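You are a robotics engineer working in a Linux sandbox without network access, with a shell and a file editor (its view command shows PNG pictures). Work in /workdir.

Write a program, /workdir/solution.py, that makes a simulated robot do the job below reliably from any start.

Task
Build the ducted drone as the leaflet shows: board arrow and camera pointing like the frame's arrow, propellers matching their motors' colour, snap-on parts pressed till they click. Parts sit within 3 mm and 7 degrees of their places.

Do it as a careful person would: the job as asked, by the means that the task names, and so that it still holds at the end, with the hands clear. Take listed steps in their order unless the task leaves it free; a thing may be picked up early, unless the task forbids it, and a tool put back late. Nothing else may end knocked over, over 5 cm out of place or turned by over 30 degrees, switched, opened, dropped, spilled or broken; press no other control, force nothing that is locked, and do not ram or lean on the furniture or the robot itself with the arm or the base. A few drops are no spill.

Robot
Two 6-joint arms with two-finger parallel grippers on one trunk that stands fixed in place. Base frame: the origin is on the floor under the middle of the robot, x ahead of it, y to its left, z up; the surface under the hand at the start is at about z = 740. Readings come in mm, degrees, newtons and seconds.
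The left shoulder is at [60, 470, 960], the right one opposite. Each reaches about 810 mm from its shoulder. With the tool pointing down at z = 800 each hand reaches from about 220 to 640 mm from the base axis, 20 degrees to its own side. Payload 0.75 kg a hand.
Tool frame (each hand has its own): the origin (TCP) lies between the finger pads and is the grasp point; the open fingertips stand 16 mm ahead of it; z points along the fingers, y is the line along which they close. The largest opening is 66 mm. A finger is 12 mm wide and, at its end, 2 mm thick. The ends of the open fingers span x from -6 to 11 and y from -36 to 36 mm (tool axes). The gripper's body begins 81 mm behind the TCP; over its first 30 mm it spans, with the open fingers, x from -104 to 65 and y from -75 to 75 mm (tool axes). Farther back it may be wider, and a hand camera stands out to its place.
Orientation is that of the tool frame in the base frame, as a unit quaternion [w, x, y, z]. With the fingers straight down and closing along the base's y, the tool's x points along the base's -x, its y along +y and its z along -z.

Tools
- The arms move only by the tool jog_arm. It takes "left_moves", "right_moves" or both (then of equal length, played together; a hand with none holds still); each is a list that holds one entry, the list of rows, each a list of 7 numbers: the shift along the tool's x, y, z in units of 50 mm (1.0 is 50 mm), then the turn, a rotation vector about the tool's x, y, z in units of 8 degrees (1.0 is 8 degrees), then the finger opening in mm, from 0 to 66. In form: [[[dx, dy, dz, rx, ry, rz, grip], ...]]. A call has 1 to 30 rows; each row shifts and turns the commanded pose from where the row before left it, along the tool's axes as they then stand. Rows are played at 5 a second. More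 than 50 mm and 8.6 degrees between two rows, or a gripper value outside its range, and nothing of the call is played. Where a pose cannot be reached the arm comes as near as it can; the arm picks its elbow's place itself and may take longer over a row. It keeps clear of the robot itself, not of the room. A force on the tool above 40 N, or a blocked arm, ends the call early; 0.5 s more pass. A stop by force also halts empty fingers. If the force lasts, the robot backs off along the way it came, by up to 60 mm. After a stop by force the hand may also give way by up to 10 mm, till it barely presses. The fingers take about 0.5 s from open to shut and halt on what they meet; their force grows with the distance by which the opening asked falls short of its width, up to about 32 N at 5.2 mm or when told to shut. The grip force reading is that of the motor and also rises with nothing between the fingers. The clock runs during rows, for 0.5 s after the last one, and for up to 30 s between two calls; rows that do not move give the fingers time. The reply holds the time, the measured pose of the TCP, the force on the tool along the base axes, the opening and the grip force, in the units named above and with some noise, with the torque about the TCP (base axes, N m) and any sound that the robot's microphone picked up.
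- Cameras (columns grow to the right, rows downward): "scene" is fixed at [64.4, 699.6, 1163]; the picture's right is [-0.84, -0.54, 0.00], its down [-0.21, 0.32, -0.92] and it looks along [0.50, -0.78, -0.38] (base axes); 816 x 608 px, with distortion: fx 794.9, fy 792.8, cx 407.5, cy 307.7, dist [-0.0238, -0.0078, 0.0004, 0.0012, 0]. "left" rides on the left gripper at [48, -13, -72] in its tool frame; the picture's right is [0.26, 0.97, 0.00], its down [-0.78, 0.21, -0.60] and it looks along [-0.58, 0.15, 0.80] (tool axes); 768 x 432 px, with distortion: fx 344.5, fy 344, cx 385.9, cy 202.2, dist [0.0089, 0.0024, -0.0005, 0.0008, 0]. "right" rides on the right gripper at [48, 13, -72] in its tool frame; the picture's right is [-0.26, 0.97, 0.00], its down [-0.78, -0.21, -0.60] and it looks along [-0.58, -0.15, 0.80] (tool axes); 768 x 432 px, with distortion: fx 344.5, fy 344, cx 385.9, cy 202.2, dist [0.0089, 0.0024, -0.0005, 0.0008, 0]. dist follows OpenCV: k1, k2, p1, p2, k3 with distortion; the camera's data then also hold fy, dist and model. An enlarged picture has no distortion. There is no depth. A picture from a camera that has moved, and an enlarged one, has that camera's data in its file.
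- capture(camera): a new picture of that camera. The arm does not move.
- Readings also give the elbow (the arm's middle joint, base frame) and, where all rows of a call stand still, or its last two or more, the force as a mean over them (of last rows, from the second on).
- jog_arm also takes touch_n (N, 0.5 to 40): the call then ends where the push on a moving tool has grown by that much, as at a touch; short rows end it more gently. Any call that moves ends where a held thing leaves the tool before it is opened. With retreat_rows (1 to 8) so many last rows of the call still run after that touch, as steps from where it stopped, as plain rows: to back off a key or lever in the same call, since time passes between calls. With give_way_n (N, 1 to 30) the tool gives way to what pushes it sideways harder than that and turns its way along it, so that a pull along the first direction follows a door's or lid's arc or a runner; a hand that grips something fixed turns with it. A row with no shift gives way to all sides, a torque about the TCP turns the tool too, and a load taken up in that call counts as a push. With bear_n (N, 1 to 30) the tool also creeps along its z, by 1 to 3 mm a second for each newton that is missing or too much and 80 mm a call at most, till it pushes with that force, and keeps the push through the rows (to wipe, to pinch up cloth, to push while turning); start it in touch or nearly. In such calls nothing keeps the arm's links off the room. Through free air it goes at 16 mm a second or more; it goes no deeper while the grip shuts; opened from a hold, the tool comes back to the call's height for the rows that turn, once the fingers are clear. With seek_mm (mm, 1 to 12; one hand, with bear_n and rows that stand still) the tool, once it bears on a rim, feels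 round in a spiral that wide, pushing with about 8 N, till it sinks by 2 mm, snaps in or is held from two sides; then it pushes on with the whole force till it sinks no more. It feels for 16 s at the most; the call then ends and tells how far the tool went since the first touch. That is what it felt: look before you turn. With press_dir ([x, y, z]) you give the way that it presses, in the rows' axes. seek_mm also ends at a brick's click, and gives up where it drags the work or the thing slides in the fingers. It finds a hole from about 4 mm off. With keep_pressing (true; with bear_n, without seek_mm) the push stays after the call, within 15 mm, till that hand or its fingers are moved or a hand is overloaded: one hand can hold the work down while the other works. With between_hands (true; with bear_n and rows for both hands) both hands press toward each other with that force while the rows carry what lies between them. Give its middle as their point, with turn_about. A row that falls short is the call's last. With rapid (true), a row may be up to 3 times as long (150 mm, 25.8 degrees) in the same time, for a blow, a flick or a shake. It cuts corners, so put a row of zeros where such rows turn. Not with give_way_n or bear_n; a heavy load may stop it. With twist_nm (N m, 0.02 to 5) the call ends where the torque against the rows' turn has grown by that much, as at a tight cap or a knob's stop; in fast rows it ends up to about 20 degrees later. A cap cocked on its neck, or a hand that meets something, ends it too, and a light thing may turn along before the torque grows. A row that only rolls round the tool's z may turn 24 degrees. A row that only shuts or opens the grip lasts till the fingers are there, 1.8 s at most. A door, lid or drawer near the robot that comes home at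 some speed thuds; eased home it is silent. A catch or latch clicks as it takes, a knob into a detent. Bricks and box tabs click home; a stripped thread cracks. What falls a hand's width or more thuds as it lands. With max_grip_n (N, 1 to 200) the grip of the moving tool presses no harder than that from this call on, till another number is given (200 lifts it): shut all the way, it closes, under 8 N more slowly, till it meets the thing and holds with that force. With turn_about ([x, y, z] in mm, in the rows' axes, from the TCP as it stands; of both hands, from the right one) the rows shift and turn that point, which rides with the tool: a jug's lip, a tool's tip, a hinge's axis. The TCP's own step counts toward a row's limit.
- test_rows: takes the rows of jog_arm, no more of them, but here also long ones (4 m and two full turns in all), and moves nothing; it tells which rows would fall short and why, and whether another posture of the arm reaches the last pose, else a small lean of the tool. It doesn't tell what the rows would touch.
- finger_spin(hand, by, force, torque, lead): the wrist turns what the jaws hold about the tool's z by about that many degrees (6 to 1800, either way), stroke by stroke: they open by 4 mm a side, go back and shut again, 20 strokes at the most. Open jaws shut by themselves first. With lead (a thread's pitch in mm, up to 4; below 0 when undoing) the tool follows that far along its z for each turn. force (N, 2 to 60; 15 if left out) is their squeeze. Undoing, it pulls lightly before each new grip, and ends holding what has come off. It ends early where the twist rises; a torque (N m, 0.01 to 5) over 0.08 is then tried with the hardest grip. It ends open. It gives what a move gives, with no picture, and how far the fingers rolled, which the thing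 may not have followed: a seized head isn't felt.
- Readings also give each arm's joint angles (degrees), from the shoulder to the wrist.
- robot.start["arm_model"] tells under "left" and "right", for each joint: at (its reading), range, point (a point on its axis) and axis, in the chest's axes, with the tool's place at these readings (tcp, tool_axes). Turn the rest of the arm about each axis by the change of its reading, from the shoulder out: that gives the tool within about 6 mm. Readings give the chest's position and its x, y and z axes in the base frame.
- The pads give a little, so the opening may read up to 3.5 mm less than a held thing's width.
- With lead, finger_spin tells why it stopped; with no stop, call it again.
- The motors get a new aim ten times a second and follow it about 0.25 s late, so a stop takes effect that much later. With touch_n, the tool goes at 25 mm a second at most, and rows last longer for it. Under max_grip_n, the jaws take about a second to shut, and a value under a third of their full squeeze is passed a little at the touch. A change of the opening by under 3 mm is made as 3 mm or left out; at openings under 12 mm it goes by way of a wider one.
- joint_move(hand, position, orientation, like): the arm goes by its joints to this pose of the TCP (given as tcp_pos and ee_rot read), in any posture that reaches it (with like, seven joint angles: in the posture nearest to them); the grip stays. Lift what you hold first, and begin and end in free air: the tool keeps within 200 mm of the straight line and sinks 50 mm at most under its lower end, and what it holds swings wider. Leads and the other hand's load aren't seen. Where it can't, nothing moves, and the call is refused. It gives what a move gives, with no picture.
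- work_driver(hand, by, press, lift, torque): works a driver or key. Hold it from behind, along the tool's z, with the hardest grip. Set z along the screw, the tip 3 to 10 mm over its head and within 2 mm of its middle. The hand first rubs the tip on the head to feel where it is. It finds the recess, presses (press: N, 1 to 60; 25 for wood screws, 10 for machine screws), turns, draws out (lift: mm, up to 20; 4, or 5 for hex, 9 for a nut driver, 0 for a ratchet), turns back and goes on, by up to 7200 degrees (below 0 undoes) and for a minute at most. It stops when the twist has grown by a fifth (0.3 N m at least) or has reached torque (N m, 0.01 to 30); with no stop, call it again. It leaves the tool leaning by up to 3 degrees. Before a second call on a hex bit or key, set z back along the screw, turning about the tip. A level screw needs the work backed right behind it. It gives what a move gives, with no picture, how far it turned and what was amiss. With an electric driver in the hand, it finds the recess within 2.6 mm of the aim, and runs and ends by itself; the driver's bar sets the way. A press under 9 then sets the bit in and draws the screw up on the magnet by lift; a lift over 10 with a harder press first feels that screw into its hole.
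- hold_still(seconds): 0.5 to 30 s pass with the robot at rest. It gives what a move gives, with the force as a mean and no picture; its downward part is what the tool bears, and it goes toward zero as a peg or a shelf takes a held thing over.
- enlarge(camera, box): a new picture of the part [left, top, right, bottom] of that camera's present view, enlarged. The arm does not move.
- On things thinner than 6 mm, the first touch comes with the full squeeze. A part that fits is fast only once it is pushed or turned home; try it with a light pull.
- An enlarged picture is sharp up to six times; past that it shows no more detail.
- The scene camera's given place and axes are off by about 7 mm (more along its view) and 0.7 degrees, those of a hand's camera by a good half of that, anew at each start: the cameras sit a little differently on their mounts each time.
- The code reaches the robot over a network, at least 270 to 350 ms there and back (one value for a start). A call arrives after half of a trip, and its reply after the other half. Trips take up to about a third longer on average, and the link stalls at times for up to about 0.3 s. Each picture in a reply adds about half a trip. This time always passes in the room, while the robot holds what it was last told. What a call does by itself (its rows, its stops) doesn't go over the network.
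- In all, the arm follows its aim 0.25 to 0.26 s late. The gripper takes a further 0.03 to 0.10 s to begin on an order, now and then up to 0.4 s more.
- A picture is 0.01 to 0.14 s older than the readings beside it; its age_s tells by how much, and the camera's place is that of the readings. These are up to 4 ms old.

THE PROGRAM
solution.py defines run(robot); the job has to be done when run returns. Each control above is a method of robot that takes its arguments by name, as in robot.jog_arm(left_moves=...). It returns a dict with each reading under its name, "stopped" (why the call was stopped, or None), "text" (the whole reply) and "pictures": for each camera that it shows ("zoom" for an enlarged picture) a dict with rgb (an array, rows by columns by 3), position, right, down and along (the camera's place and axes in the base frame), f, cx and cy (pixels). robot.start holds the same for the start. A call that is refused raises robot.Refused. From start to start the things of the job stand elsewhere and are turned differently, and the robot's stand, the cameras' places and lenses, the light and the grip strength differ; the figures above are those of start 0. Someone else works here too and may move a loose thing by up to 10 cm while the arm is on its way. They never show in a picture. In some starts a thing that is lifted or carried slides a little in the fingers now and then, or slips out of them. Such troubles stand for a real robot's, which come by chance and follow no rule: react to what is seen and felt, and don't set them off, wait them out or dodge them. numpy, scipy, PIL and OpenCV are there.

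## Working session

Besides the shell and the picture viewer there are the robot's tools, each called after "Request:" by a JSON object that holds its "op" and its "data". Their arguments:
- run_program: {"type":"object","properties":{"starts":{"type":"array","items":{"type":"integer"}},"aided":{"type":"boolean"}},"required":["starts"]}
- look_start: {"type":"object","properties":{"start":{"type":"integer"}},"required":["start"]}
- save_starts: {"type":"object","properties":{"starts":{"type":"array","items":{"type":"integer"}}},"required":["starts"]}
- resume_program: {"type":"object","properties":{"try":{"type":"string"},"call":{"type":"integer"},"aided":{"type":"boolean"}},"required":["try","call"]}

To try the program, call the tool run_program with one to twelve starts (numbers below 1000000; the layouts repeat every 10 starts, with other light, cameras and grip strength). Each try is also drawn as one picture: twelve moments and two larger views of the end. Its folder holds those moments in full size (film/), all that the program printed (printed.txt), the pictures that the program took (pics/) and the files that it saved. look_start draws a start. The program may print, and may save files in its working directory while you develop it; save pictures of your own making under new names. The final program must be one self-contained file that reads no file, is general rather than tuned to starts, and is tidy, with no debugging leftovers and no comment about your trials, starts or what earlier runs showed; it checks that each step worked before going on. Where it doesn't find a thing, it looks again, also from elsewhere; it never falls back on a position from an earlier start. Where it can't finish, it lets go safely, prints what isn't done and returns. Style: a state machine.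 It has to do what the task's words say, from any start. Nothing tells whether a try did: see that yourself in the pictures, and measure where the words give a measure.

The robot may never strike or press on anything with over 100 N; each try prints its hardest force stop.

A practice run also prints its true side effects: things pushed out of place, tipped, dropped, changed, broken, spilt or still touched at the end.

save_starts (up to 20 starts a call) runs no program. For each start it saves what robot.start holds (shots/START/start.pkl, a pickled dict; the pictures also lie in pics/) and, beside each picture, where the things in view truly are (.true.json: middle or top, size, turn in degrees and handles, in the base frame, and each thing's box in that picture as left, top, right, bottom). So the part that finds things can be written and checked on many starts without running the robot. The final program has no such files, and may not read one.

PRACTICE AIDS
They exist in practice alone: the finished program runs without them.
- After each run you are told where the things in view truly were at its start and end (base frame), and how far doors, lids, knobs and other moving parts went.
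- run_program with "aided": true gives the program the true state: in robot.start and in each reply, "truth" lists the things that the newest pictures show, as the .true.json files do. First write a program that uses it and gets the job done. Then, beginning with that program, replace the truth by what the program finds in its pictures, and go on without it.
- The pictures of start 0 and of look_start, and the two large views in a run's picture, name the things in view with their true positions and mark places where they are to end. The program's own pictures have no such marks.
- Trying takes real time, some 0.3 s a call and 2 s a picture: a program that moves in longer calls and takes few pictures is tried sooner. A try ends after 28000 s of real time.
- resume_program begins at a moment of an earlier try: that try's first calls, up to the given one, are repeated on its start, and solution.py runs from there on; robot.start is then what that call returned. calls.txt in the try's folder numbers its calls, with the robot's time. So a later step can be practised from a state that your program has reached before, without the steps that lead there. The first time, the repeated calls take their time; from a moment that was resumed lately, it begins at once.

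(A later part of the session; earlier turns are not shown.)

```bash
cd /workdir; ls; ls src dev runs; wc -l src/*.py; cat runs/008_start0/log.txt | cut -c1-260
```

```text
dev
lay.py
mont.py
pics
runs
shots
solution.py
src
start0
dev:
an1.py
an2.py
an3.pkl
an3.py
an4.py
build.py
cal0.pkl
det0.py
exp_common.py
fing0.py
init0.py
kin0.py
lay2.py
lib.py
models_v0.py
pk2m.py
tints.py
tune.py
x_cal.py
x_log.py

runs:
002_start0
003_start0
003_start1
004_start0
005_start0
006_start0
007_start1
007_start2
007_start5
007_start8
008_start0
008_start1

src:
a_geometry.py
b_shape.py
c_models.py
d_vision.py
e_belief.py
f_arm.py
g_parts.py
h_hand.py
i_bench.py
j_plan.py
k_job.py
   91 src/a_geometry.py
   76 src/b_shape.py
  149 src/c_models.py
  242 src/d_vision.py
   47 src/e_belief.py
  112 src/f_arm.py
  112 src/g_parts.py
   85 src/h_hand.py
  157 src/i_bench.py
   70 src/j_plan.py
  328 src/k_job.py
 1469 total
CALIBRATE c0 t=0.0 cpu=1 
SURVEY c6 t=7.6 cpu=1 
   scan flight board [463. 103.] [0.58, 0.53]
  [1 c9 r flight board table ok 0.64/0.55/0.23] n=943 span=10 step [-0.2   0.79  0.74] [-0.39 -0.01 -9.79] sd [0.14 0.08 0.36] m=0
   scan antenna [408. 196.] [0.21]
   scan antenna [356. 200.] [0.19]
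   scan duct [376. 186.] [0.07, 0.07]
   scan duct [686.   7.] [0.63, 0.61]
  [2 c10 r duct table ok 0.54/0.49/0.42] n=970 span=10 step [-1.69 -2.33  4.17] [ 0.95  0.12 -5.81] sd [0.12 0.28 0.34] m=19
   scan battery [380. 217.] [0.58, 0.53]
  [3 c11 r battery table ok 0.63/0.62/0.11] n=830 span=10 step [ 1.79 -0.21 -2.37] [0.13 0.66 7.73] sd [0.24 0.07 0.29] m=17
   scan duct [171. 147.] [0.12, 0.12]
   scan duct [512. 266.] [0.67, 0.61]
  [4 c12 r duct table FAIL 0.25/0.23/0.21] n=1374 span=10 step [-2.3   0.4   0.69] [ 0.1  -0.11 -0.01] sd [0.35 0.17 0.28] m=1
   scan duct [ 64. 148.] [0.16, 0.15]
   scan duct [ 87. 181.] [0.14, 0.13]
   scan duct [519. 282.] [0.7, 0.66]
  [5 c13 r duct table FAIL 0.26/0.19/0.17] n=1360 span=10 step [-2.82 -0.72  0.65] [ 0.1  -0.09  0.06] sd [0.36 0.17 0.28] m=1
   scan duct [411. 320.] [0.11, 0.1]
   scan canopy [408. 334.] [0.66, 0.59]
  [6 c14 r canopy table ok 0.61/0.52/0.19] n=787 span=10 step [-4.11  0.3   2.67] [-0.24 -0.71  2.63] sd [0.54 0.06 0.34] m=19
   scan duct [552. 348.] [0.26, 0.26]
  [7 c15 r duct table FAIL 0.09/0.11/0.08] n=956 span=10 step [13.09  6.17  0.09] [-0.    0.03  6.56] sd [0.73 0.3  0.41] m=3
   scan duct [384. 113.] [0.12, 0.12]
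   scan antenna [240. 168.] [0.21]
   scan antenna [181. 162.] [0.2]
   scan duct [475. 220.] [0.19, 0.19]
   scan duct [214. 192.] [0.2, 0.19]
   scan duct [346. 267.] [0.72, 0.69]
  [8 c18 r duct table FAIL 0.26/0.25/0.24] n=1373 span=10 step [-5.3   0.6  -0.03] [-0.01  0.11 -0.39] sd [0.42 0.09 0.34] m=1
   scan duct [343. 282.] [0.71, 0.65]
  [9 c19 r duct table FAIL 0.24/0.25/0.24] n=1390 span=10 step [-3.21  0.39  0.4 ] [ 0.08  0.06 -3.98] sd [0.41 0.09 0.33] m=1
   scan frame [524. 263.] [0.45, 0.45]
  [10 c20 r frame table ok 0.66/0.58/0.58] n=1144 span=10 step [-3.23  1.53 -0.19] [-0.25 -0.25 -0.02] sd [0.31 0.27 0.37] m=3
   scan orange propeller [484. 286.] [0.29, 0.27]
  [11 c21 r orange propeller table FAIL 0.02/0.01/0.00] n=108 span=10 step [-6.89  5.5  -0.01] [-0.    0.    0.32] sd [0.56 0.34 0.51] m=1
   scan duct [374. 352.] [0.24, 0.23]
   scan duct [435. 364.] [0.28, 0.28]
  [12 c22 r duct table FAIL 0.15/0.16/0.13] n=878 span=10 step [5.12 2.65 0.51] [ 0.06 -0.14  0.72] sd [0.82 0.34 0.44] m=1
   scan duct [467. 361.] [0.23, 0.22]
   scan duct [422. 152.] [0.12, 0.12]
   scan green propeller [349. 165.] [0.24, 0.24]
   scan duct [317. 193.] [0.18, 0.18]
   scan duct [645. 134.] [0.41, 0.41]
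  [13 c25 r duct table FAIL 0.14/0.14/0.11] n=654 span=10 step [ 4.58 -3.17 -0.21] [-0.05 -0.02 -2.  ] sd [0.09 0.56 0.56] m=1
   scan orange propeller [485. 216.] [0.25, 0.25]
  [14 c26 r orange propeller table FAIL 0.05/0.05/0.11] n=188 span=10 step [-12.21   0.14   0.  ] [-0.01  0.01  1.83] sd [0.43 0.49 0.7 ] m=2
   scan duct [363. 262.] [0.25, 0.25]
  [15 c27 r duct table FAIL 0.06/0.05/0.05] n=1172 span=10 step [ 1.47  0.79 -0.  ] [ 0.01  0.   -3.05] sd [0.53 0.29 0.59] m=0
   scan duct [160. 216.] [0.58, 0.52]
  [16 c28 r duct table FAIL 0.24/0.26/0.23] n=897 span=10 step [-0.68 -1.15  1.24] [-0.07 -0.32 -6.74] sd [0.63 0.34 0.54] m=3
   scan orange propeller [307. 264.] [0.29, 0.29]
  [17 c29 r orange propeller table FAIL 0.16/0.12/0.09] n=124 span=10 step [ 0.63 -4.04  0.03] [-0.01  0.   -1.15] sd [0.84 0.22 0.74] m=0
   scan duct [511. 270.] [0.6, 0.6]
  [18 c30 r duct table FAIL 0.24/0.28/0.22] n=1362 span=10 step [-2.18  1.16  1.53] [ 0.34 -0.16  6.58] sd [0.26 0.36 0.32] m=6
   scan duct [151. 233.] [0.69, 0.64]
  [19 c31 r duct table FAIL 0.26/0.22/0.27] n=884 span=10 step [-1.43  0.16  1.19] [-0.08 -0.28 -7.03] sd [0.63 0.34 0.53] m=3
   scan duct [520. 285.] [0.71, 0.7]
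  [20 c32 r duct table FAIL 0.28/0.27/0.22] n=1360 span=10 step [-2.97 -0.44  1.33] [ 0.35 -0.13  6.76] sd [0.27 0.37 0.33] m=5
   scan green propeller [423. 297.] [0.39, 0.33]
  [21 c33 r green propeller table FAIL 0.13/0.15/0.20] n=99 span=10 step [1.51 0.9  0.03] [ 0.01 -0.01  1.32] sd [0.68 0.44 0.64] m=0
   scan duct [325.  18.] [0.65, 0.64]
  [22 c37 l duct table FAIL 0.23/0.23/0.20] n=1461 span=10 step [ 0.72 -0.65  0.18] [-1.01 -0.45  0.25] sd [0.08 0.12 0.34] m=1
   scan duct [435. 206.] [0.64, 0.62]
  [23 c38 l duct table ok 0.58/0.58/0.45] n=1548 span=10 step [-4.93  2.37  4.32] [-1.86  2.43 -6.29] sd [0.25 0.08 0.28] m=7
   scan duct [331. 206.] [0.15, 0.15]
   scan green propeller [582.  97.] [0.5, 0.33]
  [24 c39 l green propeller table ok 0.61/0.63/0.08] n=337 span=10 step [ 1.59  1.67 -3.27] [-0.72  0.33 -9.53] sd [0.31 0.18 0.43] m=20
   scan duct [347. 229.] [0.15, 0.15]
   scan orange propeller [293. 214.] [0.22, 0.21]
   scan duct [241. 216.] [0.18, 0.17]
   scan green propeller [644. 134.] [0.71, 0.43]
  [25 c40 l green propeller table ok 0.63/0.63/0.13] n=423 span=10 step [ 2.55  0.61 -1.21] [-0.09  0.26  9.98] sd [0.32 0.19 0.34] m=6
   scan orange propeller [645. 193.] [0.5, 0.48]
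  [26 c41 l orange propeller table ok 0.69/0.69/0.69] n=257 span=10 step [ 3.74 -0.86 -0.5 ] [0.09 0.04 6.86] sd [0.44 0.19 0.37] m=2
   scan duct [239. 276.] [0.25, 0.24]
   scan duct [467. 332.] [0.29, 0.29]
  [27 c42 l duct table FAIL 0.13/0.11/0.11] n=1045 span=10 step [ 3.25 -1.38  0.18] [-0.02 -0.03  6.67] sd [0.83 0.18 0.47] m=1
   scan orange propeller [280. 328.] [0.4, 0.35]
  [28 c43 l orange propeller table FAIL 0.08/0.05/0.09] n=124 span=10 step [ 4.09 -2.29  0.14] [-0.01 -0.02 -4.26] sd [0.83 0.84 0.78] m=0
   scan duct [438. 343.] [0.21, 0.2]
   scan antenna [503. 354.] [0.21]
   scan duct [224. 354.] [0.42, 0.42]
  [29 c44 l duct table ok 0.63/0.58/0.59] n=847 span=10 step [  7.83 -11.55  -2.64] [0.75 0.03 2.01] sd [0.32 0.45 0.25] m=21
   scan duct [443. 133.] [0.09, 0.09]
   scan orange propeller [458.  65.] [0.66, 0.23]
  [30 c47 l orange propeller table ok 0.66/0.13/0.05] n=445 span=10 step [ 1.64  0.03 -2.5 ] [-0.1  -0.05  1.88] sd [0.1  0.06 0.31] m=18
   scan duct [193.  80.] [0.42, 0.41]
  [31 c48 l duct table ok 0.51/0.38/0.37] n=925 span=10 step [-2.86  0.78  0.78] [-0.02  0.21 -4.99] sd [0.05 0.24 0.35] m=2
   scan antenna [468. 328.] [0.53]
  [32 c49 l antenna table ok 0.42] n=274 span=10 step [ 2.29 -0.79 -0.61] [ 0.27  0.05 46.33] sd [1.02 0.09 0.6 ] m=7
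[('flight', 425.0, -338.0, -55), ('duct', 378.0, -194.0, 110), ('batter', 522.0, -409.0, 180), ('canopy', 690.0, -395.0, 93), ('frame', 523.0, -87.0, -88), ('duct', 542.0, 69.0, 120), ('green ', 518.0, 207.0, 233), ('green ', 574.0, 247.0, 267), ('orange', 629
CHOOSE c49 t=40.7 cpu=15 
APPROACH c49 t=40.7 cpu=15 right duct at [ 377.83 -193.54] roll 20 lean 0 cost 0.0 q [ 41.  34. 102.   0.  44.  20.] -> [ 340. -340.]
  [33 c52 r duct table FAIL 0.08] n=1814 span=0.0 step [0.62 0.45 0.1 ] [-0.01 -0.01 -1.09] sd [0.11 0.08 0.21] m=0
  [34 c53 r duct table ok 0.64/0.28/0.29] n=1382 span=16 step [5.51 6.3  3.66] [ 0.07 -0.39 -0.53] sd [0.09 0.06 0.16] m=22
GRASP c53 t=62.7 cpu=15 
   settle True in 2 from [  9.03  10.96 -13.74] left [ 0.02 -0.57 -0.08  0.01  0.21  0.12] lag [2.42 5.17 4.18]
  [35 c56 r duct table ok 0.68] n=1486 span=0.0 step [ 0.1  -0.07 -0.23] [ 0.04 -0.09  0.  ] sd [0.06 0.04 0.1 ] m=1
   settle True in 7 from [  0.17  -0.63 -16.57] left [-0.71 -0.17  0.48  0.19 -0.08 -0.12] lag [ 4.64  4.72 13.33]
   settle False in 4 from [-0.65 -0.15 -7.52] left [ 1.19  1.27  0.43  0.33 -0.29 -0.02] lag [3.77 3.39 3.91]
CARRY c68 t=82.4 cpu=15 
  [36 c70 r duct hand ok 0.49] n=1250 span=0.0 step [0.9  0.31 0.03] [ 0.38 -0.42 -0.13] sd [0.06 0.05 0.09] m=1 held [-0.89  0.16 -0.03 -0.33 -0.44  0.13]
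SET_DOWN c70 t=86.3 cpu=15 
   settle True in 1 from [ -0.82  -0.1  -15.88] left [ 0.46  0.28  1.21  0.01 -0.29  0.33] lag [0.29 0.34 2.16]
   settle True in 1 from [ 0.46  0.28 -4.09] left [ 0.19  0.17 -0.75  0.   -0.18  0.33] lag [0.45 0.52 1.37]
  [37 c76 r duct table ok 0.51] n=1831 span=0.0 step [ 0.59 -0.23  1.99] [ 0.02 -0.16  0.14] sd [0.07 0.05 0.13] m=19
CHOOSE c76 t=94.8 cpu=16 
APPROACH c76 t=94.8 cpu=16 right frame at [522.79 -87.26] roll 37 lean 8 cost 0.3 q [41. 62. 44. -5. 67. 40.] -> [ 410. -175.]
  [38 c78 r frame table ok 0.58] n=2230 span=0.0 step [ 4.72 -0.58 -1.89] [ 0.08  0.06 -0.12] sd [0.13 0.06 0.23] m=11
GRASP c78 t=99.2 cpu=16 
   settle True in 2 from [  8.43   2.04 -19.11] left [ 0.55 -1.28  2.68 -0.11  0.02 -0.11] lag [ 4.04  1.75 11.26]
  [39 c81 r frame table ok 0.59] n=1684 span=0.0 step [ 0.23 -0.19 -0.67] [-0.06 -0.04 -0.01] sd [0.11 0.06 0.18] m=5
   settle True in 2 from [  2.79  -1.08 -13.85] left [ 0.62 -0.56 -0.05 -0.1   0.02  0.09] lag [5.94 1.1  9.96]
   settle False in 4 from [ 1.73 -0.51 -7.97] left [ 2.38  2.35  6.47  0.5  -0.65  0.01] lag [ 7.14  4.57 24.25]
Trouble: the frame was missed
left [-1.51  0.79 -0.35  3.59  0.06 -1.96]
right [ 0.45  0.57 -0.52 -0.51 -0.24  0.64]
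```

```bash
cd /workdir; cat src/a_geometry.py src/b_shape.py src/c_models.py
```

```text
import copy
import itertools

import cv2
import numpy as np
from scipy.spatial.transform import Rotation

# ---------------------------------------------------------------- geometry
# Poses are 4x4 matrices, lengths are mm, and angles are radians unless a name says otherwise.

TABLE = 740.0
UP = np.array([0.0, 0.0, 1.0])
DEG = np.pi / 180


def turn(vector):
    return cv2.Rodrigues(np.asarray(vector, float))[0]


def turn_vector(matrix):
    return Rotation.from_matrix(matrix).as_rotvec()


def pose(position=(0, 0, 0), rotation=None):
    T = np.eye(4)
    T[:3, 3] = position
    if rotation is not None:
        T[:3, :3] = rotation
    return T


def level(x, y, z, yaw=0.0):
    return pose((x, y, z), turn(UP * yaw))


def inverse(T):
    return pose(-T[:3, :3].T @ T[:3, 3], T[:3, :3].T)


def carry(T, points):
    return np.asarray(points, float) @ T[:3, :3].T + T[:3, 3]


def shifted(T, shift):
    return pose(T[:3, 3] + shift, T[:3, :3])


def nudged(T, step):
    """T moved by step[:3] and turned about its own origin by step[3:], both in the outer axes."""
    return pose(T[:3, 3] + step[:3], turn(step[3:]) @ T[:3, :3])


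def gap(goal, T):
    """The step that nudges T onto goal."""
    return np.r_[goal[:3, 3] - T[:3, 3], turn_vector(goal[:3, :3] @ T[:3, :3].T)]


def blend(A, B, share):
    return nudged(A, gap(B, A) * share)


def yaw_of(T):
    return np.arctan2(T[1, 0] - T[0, 1], T[0, 0] + T[1, 1])


def lean_of(T):
    return np.arccos(np.clip(T[2, 2], -1, 1))


def wrap(angle, period=2 * np.pi):
    return (angle + period / 2) % period - period / 2


def norm(vector):
    return np.linalg.norm(vector, axis=-1)


def unit(vector):
    return vector / np.maximum(norm(vector), 1e-12)[..., None]


def skew(v):
    return np.array([[0, -v[2], v[1]], [v[2], 0, -v[0]], [-v[1], v[0], 0]])


def aligning(a, b):
    """The smallest rotation that takes the unit vector a to b."""
    axis = np.cross(a, b)
    return turn(unit(axis) * np.arctan2(norm(axis), a @ b))


# ---------------------------------------------------------------- shapes

PAINTS = ["ground", "black", "white", "orange", "green", "yellow", "red", "blue", "gold", "steel", "label"]


class Shape:
    """A painted polygon model, kept as triangles (what hides what) and edges (what is fitted)."""

    def __init__(self):
        self.points, self.faces = [], []

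    def loft(self, rings, paint, caps=(True, True)):
        """Skin over anticlockwise rings that follow each other upward."""
        first, n = len(self.points), len(rings[0])
        self.points.extend(np.concatenate(rings))
        index = first + np.arange(len(rings) * n).reshape(-1, n)
        for low, high in zip(index, index[1:]):
            for i in range(n):
                self.faces.append(([low[i - 1], low[i], high[i], high[i - 1]], paint))
        if caps[0]:
            self.faces.append((list(index[0, ::-1]), paint))
        if caps[1]:
            self.faces.append((list(index[-1]), paint))

    def lathe(self, profile, paint, at=(0, 0), sides=20, caps=(True, True)):
        a = np.arange(sides) * 2 * np.pi / sides
        grow = 1 + (np.pi / sides) ** 2 / 3
        self.loft([np.c_[at[0] + grow * r * np.cos(a), at[1] + grow * r * np.sin(a), np.full(sides, z)]
                   for r, z in profile], paint, caps)

    def slab(self, sections, paint, T=np.eye(4)):
        """Skin over rectangles given as (x0, x1, y0, y1, z)."""
        self.loft([carry(T, [(x0, y0, z), (x1, y0, z), (x1, y1, z), (x0, y1, z)])
                   for x0, x1, y0, y1, z in sections], paint)

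    def box(self, x, y, z, paint, T=np.eye(4), bevel=0.0):
        sections = [(*x, *y, z[0]), (*x, *y, z[1] - bevel)]
        if bevel:
            sections.append((x[0] + bevel, x[1] - bevel, y[0] + bevel, y[1] - bevel, z[1]))
        self.slab(sections, paint, T)

    def patch(self, corners, paint, T=np.eye(4)):
        self.loft([carry(T, corners)], paint, (False, True))

    def arrow(self, tail, neck, tip, shaft, head, z):
        self.patch([(tail, -shaft, z), (neck, -shaft, z), (neck, shaft, z), (tail, shaft, z)], "white")
        self.patch([(neck, -head, z), (tip, 0, z), (neck, head, z)], "white")

    def done(self):
        self.points = np.array(self.points)
        triangles, normals, paints, sides = [], [], [], {}
        for face, paint in self.faces:
            corners = self.points[face]
            normal = unit(np.cross(corners, np.roll(corners, -1, 0)).sum(0))
            for i in range(1, len(face) - 1):
                triangles.append((face[0], face[i], face[i + 1]))
                normals.append(normal)
                paints.append(PAINTS.index(paint))
            for a, b in zip(face, face[1:] + face[:1]):
                sides.setdefault((min(a, b), max(a, b)), []).append(normal)
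        self.triangles, self.normals, self.paints = np.array(triangles), np.array(normals), np.array(paints)
        self.edges = np.array(list(sides))
        self.edge_normals = np.array([(n[0], n[-1]) for n in sides.values()])
        border = np.array([len(n) == 1 for n in sides.values()])
        self.sharp = border | ((self.edge_normals[:, 0] * self.edge_normals[:, 1]).sum(1) < np.cos(40 * DEG))
        return self

    def cloud(self, spacing):
        """Points all over the surface and along the sharp edges."""
        random = np.random.default_rng(0)
        a, b, c = self.points[self.triangles].transpose(1, 0, 2)
        area = norm(np.cross(b - a, c - a)) / 2
        which = random.choice(len(area), int(area.sum() / spacing ** 2), p=area / area.sum())
        u, v, w = random.dirichlet((1, 1, 1), len(which)).T[..., None]
        lines = [np.linspace(p, q, int(norm(q - p) / spacing) + 2)[:-1] for p, q in self.points[self.edges[self.sharp]]]
        return np.concatenate([u * a[which] + v * b[which] + w * c[which], *lines])
# Every part has its origin under its middle, x along the drone's arrow and z up.
MOTORS = [((54, 58), "green"), ((54, -58), "orange"), ((-54, 58), "orange"), ((-54, -58), "green")]
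FLIP = level(0, 0, 0, np.pi)


def frame_shape():
    s = Shape()
    under, deck, plate, pin = 0.38, 3.74, 9.87, 12.81
    for (x, y), colour in MOTORS:
        flange, boss, base, bell, shaft = 13.88, 9.77, 8.52, 8.51, 1.96
        z_flange, z_boss, z_bell, z_top = 3.59, 11.85, 14.29, 20.91
        s.lathe([(flange, 0), (flange, z_flange)], "black", (x, y))
        s.lathe([(boss, z_flange), (boss, 10.13), (8.51, z_boss)], "black", (x, y), caps=(False, True))
        s.lathe([(base, z_boss), (base, z_bell)], "black", (x, y), caps=(False, False))
        s.lathe([(bell, z_bell), (bell, z_top - 0.5), (bell - 0.5, z_top)], colour, (x, y), 24)
        s.lathe([(shaft, z_top), (shaft, 27.19), (0.83, 28.81)], "steel", (x, y), 12)
        half, r = 4.37, 1.39
        s.box((20, 70), (-half, half), (under, deck), "black", level(0, 0, 0, np.arctan2(y, x)), 0.4)
        s.lathe([(r, plate), (r, 14.67), (0.66, 16.29)], "steel", (np.sign(x) * pin, np.sign(y) * pin), 12)
    low, high, nose, tail, r = 23.76, 18.39, 8.64, 7.70, 2.45
    s.box((-low, low), (-low, low), (under, deck), "black", bevel=0.4)
    s.box((-high, high), (-high, high), (deck, plate), "black", bevel=0.6)
    s.box((20, 47.57), (-nose, nose), (under, deck), "black", bevel=0.4)
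    s.box((-57.46, -20), (-tail, tail), (under, deck), "black", bevel=0.4)
    s.arrow(29.53, 36.75, 46.16, 2.86, 7.56, deck + 0.05)
    s.lathe([(r, deck), (r, 11.13), (0.19, 13.43)], "gold", (-49.03, 0), 12)
    return s.done()


def board_shape():
    s = Shape()
    half, corner, thick, hole, block, top = 17.01, 1.32, 1.56, 12.750, 8.09, 12.58
    outline = [carry(level(0, 0, 0, k * np.pi / 2), [(half, half - corner, 0), (half - corner, half, 0)])
               for k in range(4)]
    s.loft([np.concatenate(outline) + z * UP for z in (0, thick)], "blue")
    for x in (-hole, hole):
        for y in (-hole, hole):
            s.lathe([(3.12, thick + 0.05), (1.84, thick + 0.05)], "gold", (x, y), 16, (False, False))
    length = 9.34
    s.box((-length, length), (-block, block), (thick, top), "blue", bevel=0.3)
    s.arrow(-6.51, -0.51, 7.31, 2.38, 6.23, top + 0.05)
    s.box((-16.45, -12.31), (-4, 4), (thick, 4.92), "steel", bevel=0.5)
    return s.done()


def canopy_shape():
    s = Shape()
    half, length, roof, floor, top = 21.5, 21.41, 23.88, 23.92, 28.82
    s.box((-length, length), (-half, half), (0, roof), "yellow", bevel=0.5)
    end, width = 32.26, 12.55
    s.box((-end, end), (-width, width), (22.07, floor), "yellow")
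    rail, inner, outer, lip = 26.10, 9.64, 12.47, 11.27
    stop, stop_inner, stop_outer, stop_lip = 9.01, 29.50, 32.15, 30.84
    for T in (np.eye(4), FLIP):
        s.slab([(-rail, rail, inner, outer, floor), (-rail, rail, lip, outer, top)], "yellow", T)
        s.slab([(stop_inner, stop_outer, -stop, stop, floor), (stop_lip, stop_outer, -stop, stop, top)], "yellow", T)
    body, lens, axis = 7.41, 5.27, 12.72
    s.box((length, 26.98), (-body, body), (axis - body, axis + body), "black")
    a = np.arange(16) * np.pi / 8
    s.loft([np.c_[np.full(16, x), lens * np.cos(a), axis + lens * np.sin(a)] for x in (27, 33.44)], "black")
    return s.done()


def duct_shape():
    s = Shape()
    outer, inner, lip, foot, top = 41.33, 39.74, 42.5, -0.70, 24.59
    wall = [(outer, foot), (outer, top - 3), (lip, top - 0.7), (lip - 0.3, top - 0.1), (lip - 0.9, top),
            (lip - 1.6, top - 0.5), (inner + 0.3, top - 2), (inner, top - 5), (inner, foot), (outer, foot)]
    s.lathe(wall, "white", sides=48, caps=(False, False))
    hub, bore, high = 12.86, 9.96, 6.11
    s.lathe([(bore, 0), (hub, 0), (hub, high), (bore, high), (bore, 0)], "white", sides=24, caps=(False, False))
    half, low, up = 2.26, -0.48, 2.44
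    for k in range(4):
        s.box((12, 40.5), (-half, half), (low, up), "white", level(0, 0, 0, (k + 0.5) * np.pi / 2))
    return s.done()


def propeller_shape(colour):
    s = Shape()
    hub, shoulder, dome = 6.45, 11.07, 4.93
    arc = np.linspace(0, 1.68, 6)
    s.lathe([(hub, 0), *zip(hub * np.cos(arc), shoulder + dome * np.sin(arc))], colour, sides=24)
    hand = -1 if colour == "green" else 1
    # distance from the axis, then the upper and the lower edge of the blade as (sideways, height)
    sections = [(5.5, 2.74, 5.71, -2.65, 2.10),
                (12.0, 4.91, 6.70, -4.80, 1.17),
                (18.0, 5.75, 6.73, -5.59, 1.11),
                (24.0, 6.08, 6.46, -5.95, 1.44),
                (30.0, 5.74, 5.93, -5.57, 1.92),
                (34.0, 4.70, 5.37, -4.51, 2.43),
                (38.0, 2.87, 4.71, -2.68, 3.23)]
    for T in (np.eye(4), FLIP):
        rings = []
        for r, xa, za, xb, zb in sections:
            ring = [(hand * xa, r, za), (0, r, (za + zb) / 2 + 0.5), (hand * xb, r, zb), (0, r, (za + zb) / 2 - 0.3)]
            rings.append(carry(T, ring[::-hand]))
        s.loft(rings, colour)
    return s.done()


def battery_shape():
    s = Shape()
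    length, half, top = 29.0, 8.92, 18.23
    s.box((-length, length), (-half, half), (0, top), "black", bevel=0.5)
    near, far, wide = 23.25, 27.50, 6.53
    start, band, end, low, high = -25.40, -20.15, 25.90, 3.24, 15.14
    for T in (np.eye(4), FLIP):
        z, y = top + 0.05, -half - 0.05
        s.patch([(near, -wide, z), (far, -wide, z), (far, wide, z), (near, wide, z)], "red", T)
        for a, b, paint in ((start, band, "red"), (band, end, "label")):
            s.patch([(a, y, low), (b, y, low), (b, y, high), (a, y, high)], paint, T)
    return s.done()


def antenna_shape():
    s = Shape()
    foot, stem, cap = 6.99, 2.96, 8.0
    s.lathe([(foot, 0), (foot, 11.95), (stem, 15.08), (stem, 30)], "black", sides=24)
    s.lathe([(5.10, 30.10), (cap, 32.89), (cap, 43.11), (5.71, 45.54)], "red", sides=24)
    return s.done()


def finger_shape(side):
    """The tapered end of one finger in the tool's axes, with its pad at y = 0."""
    s = Shape()
    # z, then the two edges along x, the pad side and the back
    sections = [(-30, -17.78, 17.71, 4.44, 21.85), (16, -1.42, 8.72, 0.00, 1.23)]
    rings = [[(x0, side * pad, z), (x1, side * pad, z), (x1, side * back, z), (x0, side * back, z)][::side]
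             for z, x0, x1, pad, back in sections]
    s.loft(np.array(rings), "black", (False, True))
    return s.done()


def knuckle_shape(side):
    """The rest of that finger. It is drawn a little too large, since it only serves to hide things."""
    s = Shape()
    sections = [(-62, -26, 26, 4, 30), (-54, -27, 31, 3.5, 30), (-43, -24, 31, 3.5, 28), (-29, -18, 18.5, 3.7, 22.5)]
    s.slab([(x0, x1, *sorted((side * pad, side * back)), z) for z, x0, x1, pad, back in sections], "black")
    return s.done()


def gripper_shape():
    """The bulk behind the fingers: their carriages, the body, the camera and the bracket."""
    s = Shape()
    s.box((-22, 22), (-62, 62), (-81, -62), "black")
    s.box((-30, 35), (-75, 75), (-111, -81), "black")
    s.box((44, 72), (-28, 28), (-90, -64), "black")
    s.box((-104, -25), (-25, 25), (-135, -96), "black")
    return s.done()
```

```bash
cd /workdir; cat src/d_vision.py src/e_belief.py src/f_arm.py
```

```text
# ---------------------------------------------------------------- fitting shapes to pictures

# For each paint: log red/green and log blue/green after white balance, the spreads of both,
# its log brightness on a wall and how much brighter it is when it faces up.
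TINTS = np.array([
    [-0.22, 0.18, 0.18, 0.15, -0.1, 0.0],
    [-0.03, 0.05, 0.12, 0.12, -1.1, 0.4],
    [-0.02, 0.02, 0.07, 0.07, 0.05, 0.22],
    [0.62, -0.68, 0.20, 0.35, -0.65, 0.45],
    [-0.57, -0.85, 0.22, 0.33, -0.7, 0.45],
    [0.22, -1.05, 0.11, 0.38, -0.45, 0.4],
    [1.08, 0.12, 0.28, 0.16, -0.6, 0.35],
    [-0.55, 0.60, 0.38, 0.30, -1.1, 0.5],
    [0.15, -0.45, 0.18, 0.38, -0.7, 0.5],
    [-0.03, 0.05, 0.13, 0.13, -0.4, 0.45],
    [-0.08, 0.08, 0.13, 0.13, -0.3, 0.0],
])
GROUND = 0
TRUSTED = 150  # the points of an outline err together, so more than these add no certainty
SIDE = 2.5  # how far beside an edge its two colours are read, in pixels


def tint(rgb):
    """Log red/green, log blue/green and log brightness."""
    log = np.log(np.maximum(rgb, 0) + 10.0)
    return np.stack([log[..., 0] - log[..., 1], log[..., 2] - log[..., 1], np.log(rgb.mean(-1) + 10.0)], -1)


def sample(image, pixels):
    pixels = pixels.astype(np.float32)
    return cv2.remap(image, pixels[..., 0], pixels[..., 1], cv2.INTER_LINEAR, borderMode=cv2.BORDER_REPLICATE)


def balance(rgb):
    """The gains that make the brighter, nearly colourless parts of a picture grey."""
    pixels = rgb[::3, ::3].reshape(-1, 3).astype(float)
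    colour = tint(pixels[(pixels.max(1) < 250) & (pixels.min(1) > 70)])[:, :2]
    grey = np.zeros(2)
    for width in (0.12, 0.1, 0.08, 0.06, 0.05):
        weight = np.exp(-(norm(colour - grey) / width) ** 2)
        grey = weight @ colour / (weight.sum() + 3)
    return np.exp([-grey[0], 0, -grey[1]])


class View:
    """An undistorted picture with the pose that the robot reports for its camera."""

    def __init__(self, picture, gains=(1, 1, 1)):
        self.rgb = cv2.GaussianBlur(picture["rgb"].astype(np.float32), (0, 0), 0.6) * np.float32(gains)
        self.height, self.width = self.rgb.shape[:2]
        self.f, self.centre = picture["f"], np.array([picture["cx"], picture["cy"]])
        u, _, v = np.linalg.svd(np.c_[picture["right"], picture["down"], picture["along"]])
        self.read = pose(picture["position"], u @ v)

    def project(self, points):
        return points[..., :2] / np.maximum(points[..., 2:], 1.0) * self.f + self.centre

    def ray(self, pixels):
        flat = (np.asarray(pixels, float) - self.centre) / self.f
        return np.concatenate([flat, np.ones_like(flat[..., :1])], -1)

    def contains(self, pixels, margin=0):
        return ((pixels > margin) & (pixels < np.array([self.width, self.height]) - 1 - margin)).all(-1)

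    def reduced(self, factor):
        """A smaller and softer copy."""
        small = copy.copy(self)
        small.rgb = cv2.resize(self.rgb, None, fx=factor, fy=factor, interpolation=cv2.INTER_AREA)
        small.rgb = cv2.GaussianBlur(small.rgb, (0, 0), 0.8)
        small.height, small.width = small.rgb.shape[:2]
        small.f, small.centre = self.f * factor, (self.centre + 0.5) * factor - 0.5
        return small


def cast(view, bodies, pixels):
    """What the rays through these pixels meet first: its depth, body number, paint and normal."""
    corners, normals, paints, owners = [], [], [], []
    for number, (shape, T) in enumerate(bodies):
        tri, normal = carry(T, shape.points)[shape.triangles], shape.normals @ T[:3, :3].T
        keep = ((tri[:, 0] * normal).sum(1) < 0) & (tri[..., 2].min(1) > 1)
        corners.append(tri[keep])
        normals.append(normal[keep])
        paints.append(shape.paints[keep])
        owners.append(np.full(keep.sum(), number))
    corners, normals, paints, owners = map(np.concatenate, (corners, normals, paints, owners))
    flat = view.project(corners)
    low, high = flat.min(1), flat.max(1)
    order = np.argsort(pixels[:, 0])
    first, last = np.searchsorted(pixels[order, 0], low[:, 0]), np.searchsorted(pixels[order, 0], high[:, 0])
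    count = last - first
    t = np.repeat(np.arange(len(flat)), count)
    p = order[np.arange(count.sum()) - np.repeat(np.cumsum(count) - count - first, count)]
    keep = (pixels[p, 1] >= low[t, 1]) & (pixels[p, 1] <= high[t, 1])
    t, p = t[keep], p[keep]
    a = flat[t] - pixels[p, None]
    b = np.roll(a, -1, 1)
    area = np.roll(a[..., 0] * b[..., 1] - a[..., 1] * b[..., 0], -1, 1)
    keep = ((area <= 0).all(1) | (area >= 0).all(1)) & (np.abs(area.sum(1)) > 1e-9)
    t, p, area = t[keep], p[keep], area[keep]
    z = area.sum(1) / (area / corners[t, :, 2]).sum(1)
    depth, owner = np.full(len(pixels), 1e6), np.full(len(pixels), -1)
    paint, normal = np.full(len(pixels), GROUND), np.zeros((len(pixels), 3))
    far_first = np.argsort(-z)
    t, p = t[far_first], p[far_first]
    depth[p], owner[p], paint[p], normal[p] = z[far_first], owners[t], paints[t], normals[t]
    return depth, owner, paint, normal


class Outline:
    """Points on the visible edges of some bodies, with the paint expected on either side of each."""

    def __init__(self, view, bodies, others, up, spacing):
        found = [self.candidates(view, shape, T, spacing) for shape, T in bodies]
        points, across, self.edge, self.share = (np.concatenate(part) for part in zip(*found))
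        self.body = np.concatenate([np.full(len(f[0]), i) for i, f in enumerate(found)])
        pixels = view.project(points)
        probes = np.concatenate([pixels, pixels - SIDE * across, pixels + SIDE * across])
        depth, owner, paint, normal = (np.reshape(a, (3, len(points)) + a.shape[1:])
                                       for a in cast(view, bodies + others, probes))
        hidden = (depth[0] < points[:, 2] - 0.8) | ((owner[1:] >= len(bodies)) & (depth[1:] < points[:, 2])).any(0)
        rise = np.where(owner[1:] < 0, 1.0, np.maximum(normal[1:] @ up, 0))
        shade = TINTS[paint[1:], 4] + TINTS[paint[1:], 5] * rise
        distinct = (paint[1] != paint[2]) | (np.abs(rise[0] - rise[1]) > 0.55)
        keep = ~hidden & distinct
        self.points, self.across, self.pixels = points[keep], across[keep], pixels[keep]
        self.paint, self.rise, self.step = paint[1:, keep], rise[:, keep], (shade[1] - shade[0])[keep]
        self.edge, self.share, self.body = self.edge[keep], self.share[keep], self.body[keep]

    @staticmethod
    def candidates(view, shape, T, spacing):
        ends = carry(T, shape.points)[shape.edges]
        front = np.einsum("ekj,ej->ek", shape.edge_normals @ T[:3, :3].T, ends.mean(1)) < 0
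        wanted = (front[:, 0] != front[:, 1]) | (shape.sharp & front.any(1))
        index = np.flatnonzero(wanted & (ends[..., 2].min(1) > 5))
        flat = view.project(ends[index])
        along = flat[:, 1] - flat[:, 0]
        length = np.minimum(norm(along), 1500) + 1e-6
        total = np.cumsum(length)
        marks = np.arange(spacing / 2, length.sum(), spacing)
        which = np.minimum(np.searchsorted(total, marks), len(total) - 1)
        share = 1 - (total[which] - marks) / length[which]
        edge = index[which]
        points = ends[edge, 0] + share[:, None] * (ends[edge, 1] - ends[edge, 0])
        across = unit(along[which])[:, ::-1] * [1, -1]
        keep = view.contains(view.project(points), 4)
        return points[keep], across[keep], edge[keep], share[keep]

    def suits(self, left, right):
        """From 0 to 1: how well the tints on the two sides of each point agree with the paints."""
        doubt = np.where((self.paint == GROUND).any(0), 0.6, np.where(self.paint[0] == self.paint[1], 0.2, 0.45))
        misfit = ((right[..., 2] - left[..., 2] - self.step[:, None]) / doubt[:, None]) ** 2
        for seen, paint in zip((left, right), self.paint):
            for k in (0, 1):
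                misfit += ((seen[..., k] - TINTS[paint, k, None]) / TINTS[paint, k + 2, None]) ** 2
        return 1 / (1 + (misfit / 9) ** 2)

    def search(self, view, reach):
        """Across each point: the offsets of the picture's edges, and how well each suits the paints."""
        side = int(2 * SIDE)
        offsets = np.arange(-2 * reach - side, 2 * reach + side + 1) / 2
        rgb = sample(view.rgb, self.pixels[:, None] + offsets[:, None] * self.across[:, None])
        slope = norm(rgb[:, 2:] - rgb[:, :-2])
        before, here, after = (slope[:, side - 1 + k:slope.shape[1] - side + 1 + k] for k in (-1, 0, 1))
        peak = (here > before) & (here >= after)
        place = offsets[side:-side] + 0.25 * np.where(peak, (before - after) / np.minimum(before + after - 2 * here, -1e-6), 0)
        colour = tint(rgb)
        contrast = here / (rgb[:, side:-side].mean(-1) + 30)
        merit = peak * contrast ** 2 / (contrast ** 2 + 0.08 ** 2) * self.suits(colour[:, :-2 * side], colour[:, 2 * side:])
        best = np.argsort(-merit, 1)[:, :4]
        return np.take_along_axis(place, best, 1), np.take_along_axis(merit, best, 1)

    def jacobian(self, view, points):
        """How far each point moves across its edge for a step of the point itself."""
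        z = points[:, 2:]
        return view.f / z * np.c_[self.across, -(self.across * points[:, :2] / z).sum(1)]


def matches(places, merits, moved, width):
    """Soft choice among each point's edges: the weight of the point and its remaining offset."""
    offset = places - moved[:, None]
    weight = merits / (1 + (offset / width) ** 2) ** 2
    weight /= weight.sum(1, keepdims=True) + 0.1
    return weight.sum(1), (weight * offset).sum(1) / (weight.sum(1) + 1e-9)


class Fit:
    """The pose of a rigid group of shapes in a camera's frame that best explains a picture.

    members are (shape, pose in the group), others are (shape, pose in the camera's frame) and only hide.
    The guess counts as a measurement with the given covariance.
    """

    def __init__(self, view, members, guess, covariance, others, up, reaches=(20, 8, 4), start=None):
        self.pose = guess if start is None else start
        self.covariance, self.quality, self.count = covariance, 0.0, 0
        belief = np.linalg.inv(covariance)
        for reach in reaches:
            outline = Outline(view, [(shape, self.pose @ T) for shape, T in members], others, up,
                              3.0 if reach < 6 else 4.5)
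            self.count = len(outline.points)
            if self.count < 12:
                self.quality = 0.0
                return
            places, merits = outline.search(view, reach)
            local = carry(inverse(self.pose), outline.points)
            for width in np.geomspace(reach / 1.5, max(reach / 6, 0.8), 8):
                points = carry(self.pose, local)
                moved = ((view.project(points) - outline.pixels) * outline.across).sum(1)
                weight, offset = matches(places, merits, moved, width)
                J = outline.jacobian(view, points)
                J = np.c_[J, np.cross(points - self.pose[:3, 3], J)]
                weight = weight / (1.5 * width) ** 2 * min(1, TRUSTED / self.count)
                information = J.T @ (J * weight[:, None]) + belief
                pull = J.T @ (weight * offset) + belief @ gap(guess, self.pose)
                self.pose = nudged(self.pose, np.linalg.solve(information, pull))
            self.covariance = np.linalg.inv(information)
            self.hits = (merits * (np.abs(places - moved[:, None]) < 1.5)).max(1)
            self.outline, self.quality = outline, float(self.hits.mean())


def scan(view, members, guesses, others, up, span):
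    """Slide each guess across the picture by up to span mm. Gives (score, number, pose), the best first."""
    depth = guesses[0][2, 3]
    view = view.reduced(min(1.0, 1.4 * depth / view.f))
    colour = tint(view.rgb)
    steps = np.arange(-int(span * view.f / depth / 2) - 1, int(span * view.f / depth / 2) + 2) * 2.0
    shifts = np.stack(np.meshgrid(steps, steps), -1).reshape(-1, 2)
    shifts = shifts[norm(shifts) <= steps[-1] + 1]
    results = []
    for number, guess in enumerate(guesses):
        outline = Outline(view, [(shape, guess @ T) for shape, T in members], others, up, 5.0)
        if len(outline.points) < 8:
            continue
        left, right = (sample(colour, (outline.pixels + side * outline.across)[:, None] + shifts)
                       for side in (-0.8 * SIDE, 0.8 * SIDE))
        contrast = ((right - left) ** 2).sum(-1)
        score = (contrast / (contrast + 0.12 ** 2) * outline.suits(left, right)).sum(0) / (len(left) + 5)
        best = np.argmax(score * (1 - 0.15 * (norm(shifts) / steps[-1]) ** 2))
        middle = view.project(guess[:3, 3])
        swing = aligning(unit(view.ray(middle)), unit(view.ray(middle + shifts[best])))
        results.append((score[best], number, pose(swing @ guess[:3, 3], guess[:3, :3])))
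    return sorted(results, key=lambda result: -result[0])
# ---------------------------------------------------------------- what is known, and how well

def spread(shift, angle):
    """The covariance of a step, from its standard deviations in mm and degrees (one or three of each)."""
    return np.diag(np.r_[np.ones(3) * shift, np.ones(3) * angle * DEG] ** 2)


class Belief:
    """A Kalman filter over named blocks of six numbers."""

    def __init__(self):
        self.slots, self.used = {}, {}
        self.mean, self.covariance = np.zeros(0), np.zeros((0, 0))

    def __getitem__(self, key):
        self.used[key] = self.slots[key]
        return self.mean[self.slots[key]]

    def reset(self, key, covariance):
        if key not in self.slots:
            self.slots[key] = np.arange(6) + len(self.mean)
            self.mean, self.covariance = np.pad(self.mean, (0, 6)), np.pad(self.covariance, (0, 6))
        self.loosen(key, covariance, keep=0.0)

    def loosen(self, key, covariance, keep=1.0):
        slot = self.slots[key]
        self.mean[slot] *= keep
        self.covariance[slot] *= keep
        self.covariance[:, slot] *= keep
        self.covariance[np.ix_(slot, slot)] += covariance

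    def predict(self, function):
        """The pose that a function of the blocks gives, its derivative and its covariance."""
        self.used = {}
        value, slope = function(), np.zeros((6, len(self.mean)))
        for i in np.concatenate(list(self.used.values())):
            self.mean[i] += 1e-4
            slope[:, i] = gap(function(), value) / 1e-4
            self.mean[i] -= 1e-4
        return value, slope, slope @ self.covariance @ slope.T

    def absorb(self, slope, step, before, after):
        """Take in that a predicted pose was found this step away, and its covariance before and after."""
        gain = self.covariance @ slope.T @ np.linalg.inv(before)
        self.mean += gain @ step
        self.covariance -= gain @ (before - after) @ gain.T
        self.covariance = (self.covariance + self.covariance.T) / 2
# ---------------------------------------------------------------- the arms

DOWN = np.diag([-1.0, 1.0, -1.0])
SIDEWAYS = np.array([0.0, 1.0, 0.0])
OPEN = 66.0
JOINTS = [0, 1, 3, 4, 5, 6]  # the entries of a reading that belong to real joints
COMFORT = np.array([(-100, 100), (-30, 69.5), (22, 150), (-80, 80), (12, 120), (-172, 172)])  # degrees
SAG = 4.0  # how far the tool comes to rest below its command after a descent
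DROOP = 12.0  # and after a climb


def reported_pose(reply, side):
    w, x, y, z = reply[side + "_ee_rot"]
    return pose(reply[side + "_tcp_pos"], Rotation.from_quat([x, y, z, w]).as_matrix())


class Arm:
    """One arm in terms of its own readings: kinematics, the commanded pose and plain moves."""

    def __init__(self, robot, side):
        self.robot, self.side = robot, side
        start, model = robot.start, robot.start["arm_model"][side]
        chest = pose(start["chest position"], np.transpose(start["chest axes"]))
        self.shoulder, elbow, wrist = carry(chest, np.array(model["point"])[[1, 3, 5]])
        upper = elbow - self.shoulder
        self.upper, self.fore, self.palm = norm(upper), norm(wrist - elbow), norm(carry(chest, model["tcp"]) - wrist)
        self.crook = np.arctan2(upper[:2] @ unit((wrist - self.shoulder)[:2]), upper[2]) - model["at"][1] * DEG
        self.limits = np.clip(np.array(model["range"])[JOINTS], COMFORT[:, :1], COMFORT[:, 1:]) * DEG
        self.hear(start)
        self.command, self.opening, self.command_known = self.read, OPEN, False

    def hear(self, reply):
        self.reply, self.width = reply, reply[self.side + "_grip_width"]
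        self.take_reading(reported_pose(reply, self.side))

    def take_reading(self, T):
        self.read, self.joints = T, self.solve(T)

    def forward(self, q):
        waist = turn(UP * q[0])
        forearm = waist @ turn(SIDEWAYS * (q[1] + q[2]))
        R = forearm @ turn(UP * q[3]) @ turn(SIDEWAYS * q[4]) @ turn(UP * q[5])
        elbow = self.shoulder + self.upper * waist @ turn(SIDEWAYS * (q[1] + self.crook))[:, 2]
        return pose(elbow + self.fore * forearm[:, 2] + self.palm * R[:, 2], R)

    def solve(self, T):
        """The joint angles for a pose, elbow up. Out of reach, the arm is straight."""
        span = T[:3, 3] - self.palm * T[:3, 2] - self.shoulder
        length = np.clip(norm(span), 50, self.upper + self.fore - 0.1)
        slope = np.arctan2(norm(span[:2]), span[2])
        upper = slope - np.arccos((self.upper ** 2 + length ** 2 - self.fore ** 2) / (2 * self.upper * length))
        fore = slope + np.arccos((self.fore ** 2 + length ** 2 - self.upper ** 2) / (2 * self.fore * length))
        waist = np.arctan2(span[1], span[0])
        R = (turn(UP * waist) @ turn(SIDEWAYS * fore)).T @ T[:3, :3]
        return np.array([waist, upper - self.crook, fore - upper + self.crook,
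                         np.arctan2(R[1, 2], R[0, 2]), lean_of(R), np.arctan2(R[2, 1], -R[2, 0])])

    def comfortable(self, q, margin=0.0):
        slack = np.array([3, 2, 6, 5, 3, 6]) * DEG * margin
        return bool((q > self.limits[:, 0] + slack).all() and (q < self.limits[:, 1] - slack).all())

    def bearing(self, point):
        return np.arctan2(point[1] - self.shoulder[1], point[0] - self.shoulder[0])

    def distance(self, point):
        return norm(point[..., :2] - self.shoulder[:2])

    def posed(self, point, roll=0.0, lean=(0, 0, 0)):
        """The tool at a point, pointing down but for a lean. At roll 0 its camera is on the shoulder's side."""
        return pose(point, turn(lean) @ turn(UP * (self.bearing(point) - roll)) @ DOWN)

    def attitude(self, T):
        """The roll and the lean of a pose."""
        lean = aligning(-UP, T[:3, 2])
        return wrap(self.bearing(T[:3, 3]) - yaw_of(lean.T @ T[:3, :3] @ DOWN)), turn_vector(lean)

    def route(self, start, end, stride):
        """Poses from start to end, rolling the way round that the wrist allows."""
        first, last = (np.hstack([T[:3, 3], *self.attitude(T)]) for T in (start, end))
        change = last - first
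        swing = abs(change[3]) + norm(change[4:]) + abs(self.bearing(last) - self.bearing(first))
        count = int(max(norm(change[:3]) / stride, swing / (7.5 * DEG))) + 1
        return [self.posed(s[:3], s[3], s[4:]) for s in first + np.outer(np.arange(1, count + 1) / count, change)]

    def play(self, poses, rest=0, **options):
        """Send the command through these poses. Gives the reason if the call was stopped."""
        poses = list(poses) + [poses[-1] if poses else self.command] * rest
        for first in range(0, len(poses), 30):
            rows = []
            for T in poses[first:first + 30]:
                step = inverse(self.command) @ T
                rows.append(np.r_[step[:3, 3] / 50, turn_vector(step[:3, :3]) / (8 * DEG), self.opening].tolist())
                self.command = T
            self.hear(self.robot.jog_arm(**{self.side + "_moves": [rows]}, **options))
            if self.reply["stopped"] or "out of reach" in self.reply["text"]:
                self.command, self.command_known = shifted(self.read, SAG * UP), False
                return self.reply["stopped"] or "out of reach"
        return None

    def step(self, step, stride=20, rest=0, **options):
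        """Nudge the commanded pose."""
        return self.play(self.route(self.command, nudged(self.command, step), stride), rest, **options)

    def anchor(self, T):
        """Go to a pose near by through the joints, after which the command is known again."""
        x, y, z, w = Rotation.from_matrix(T[:3, :3]).as_quat().tolist()
        self.hear(self.robot.joint_move(hand=self.side, position=T[:3, 3].tolist(), orientation=[w, x, y, z]))
        self.command, self.command_known = T, True

    def grip(self, opening, **options):
        self.opening = float(np.clip(opening, 0, OPEN))
        return self.play([], 4, **options)
```

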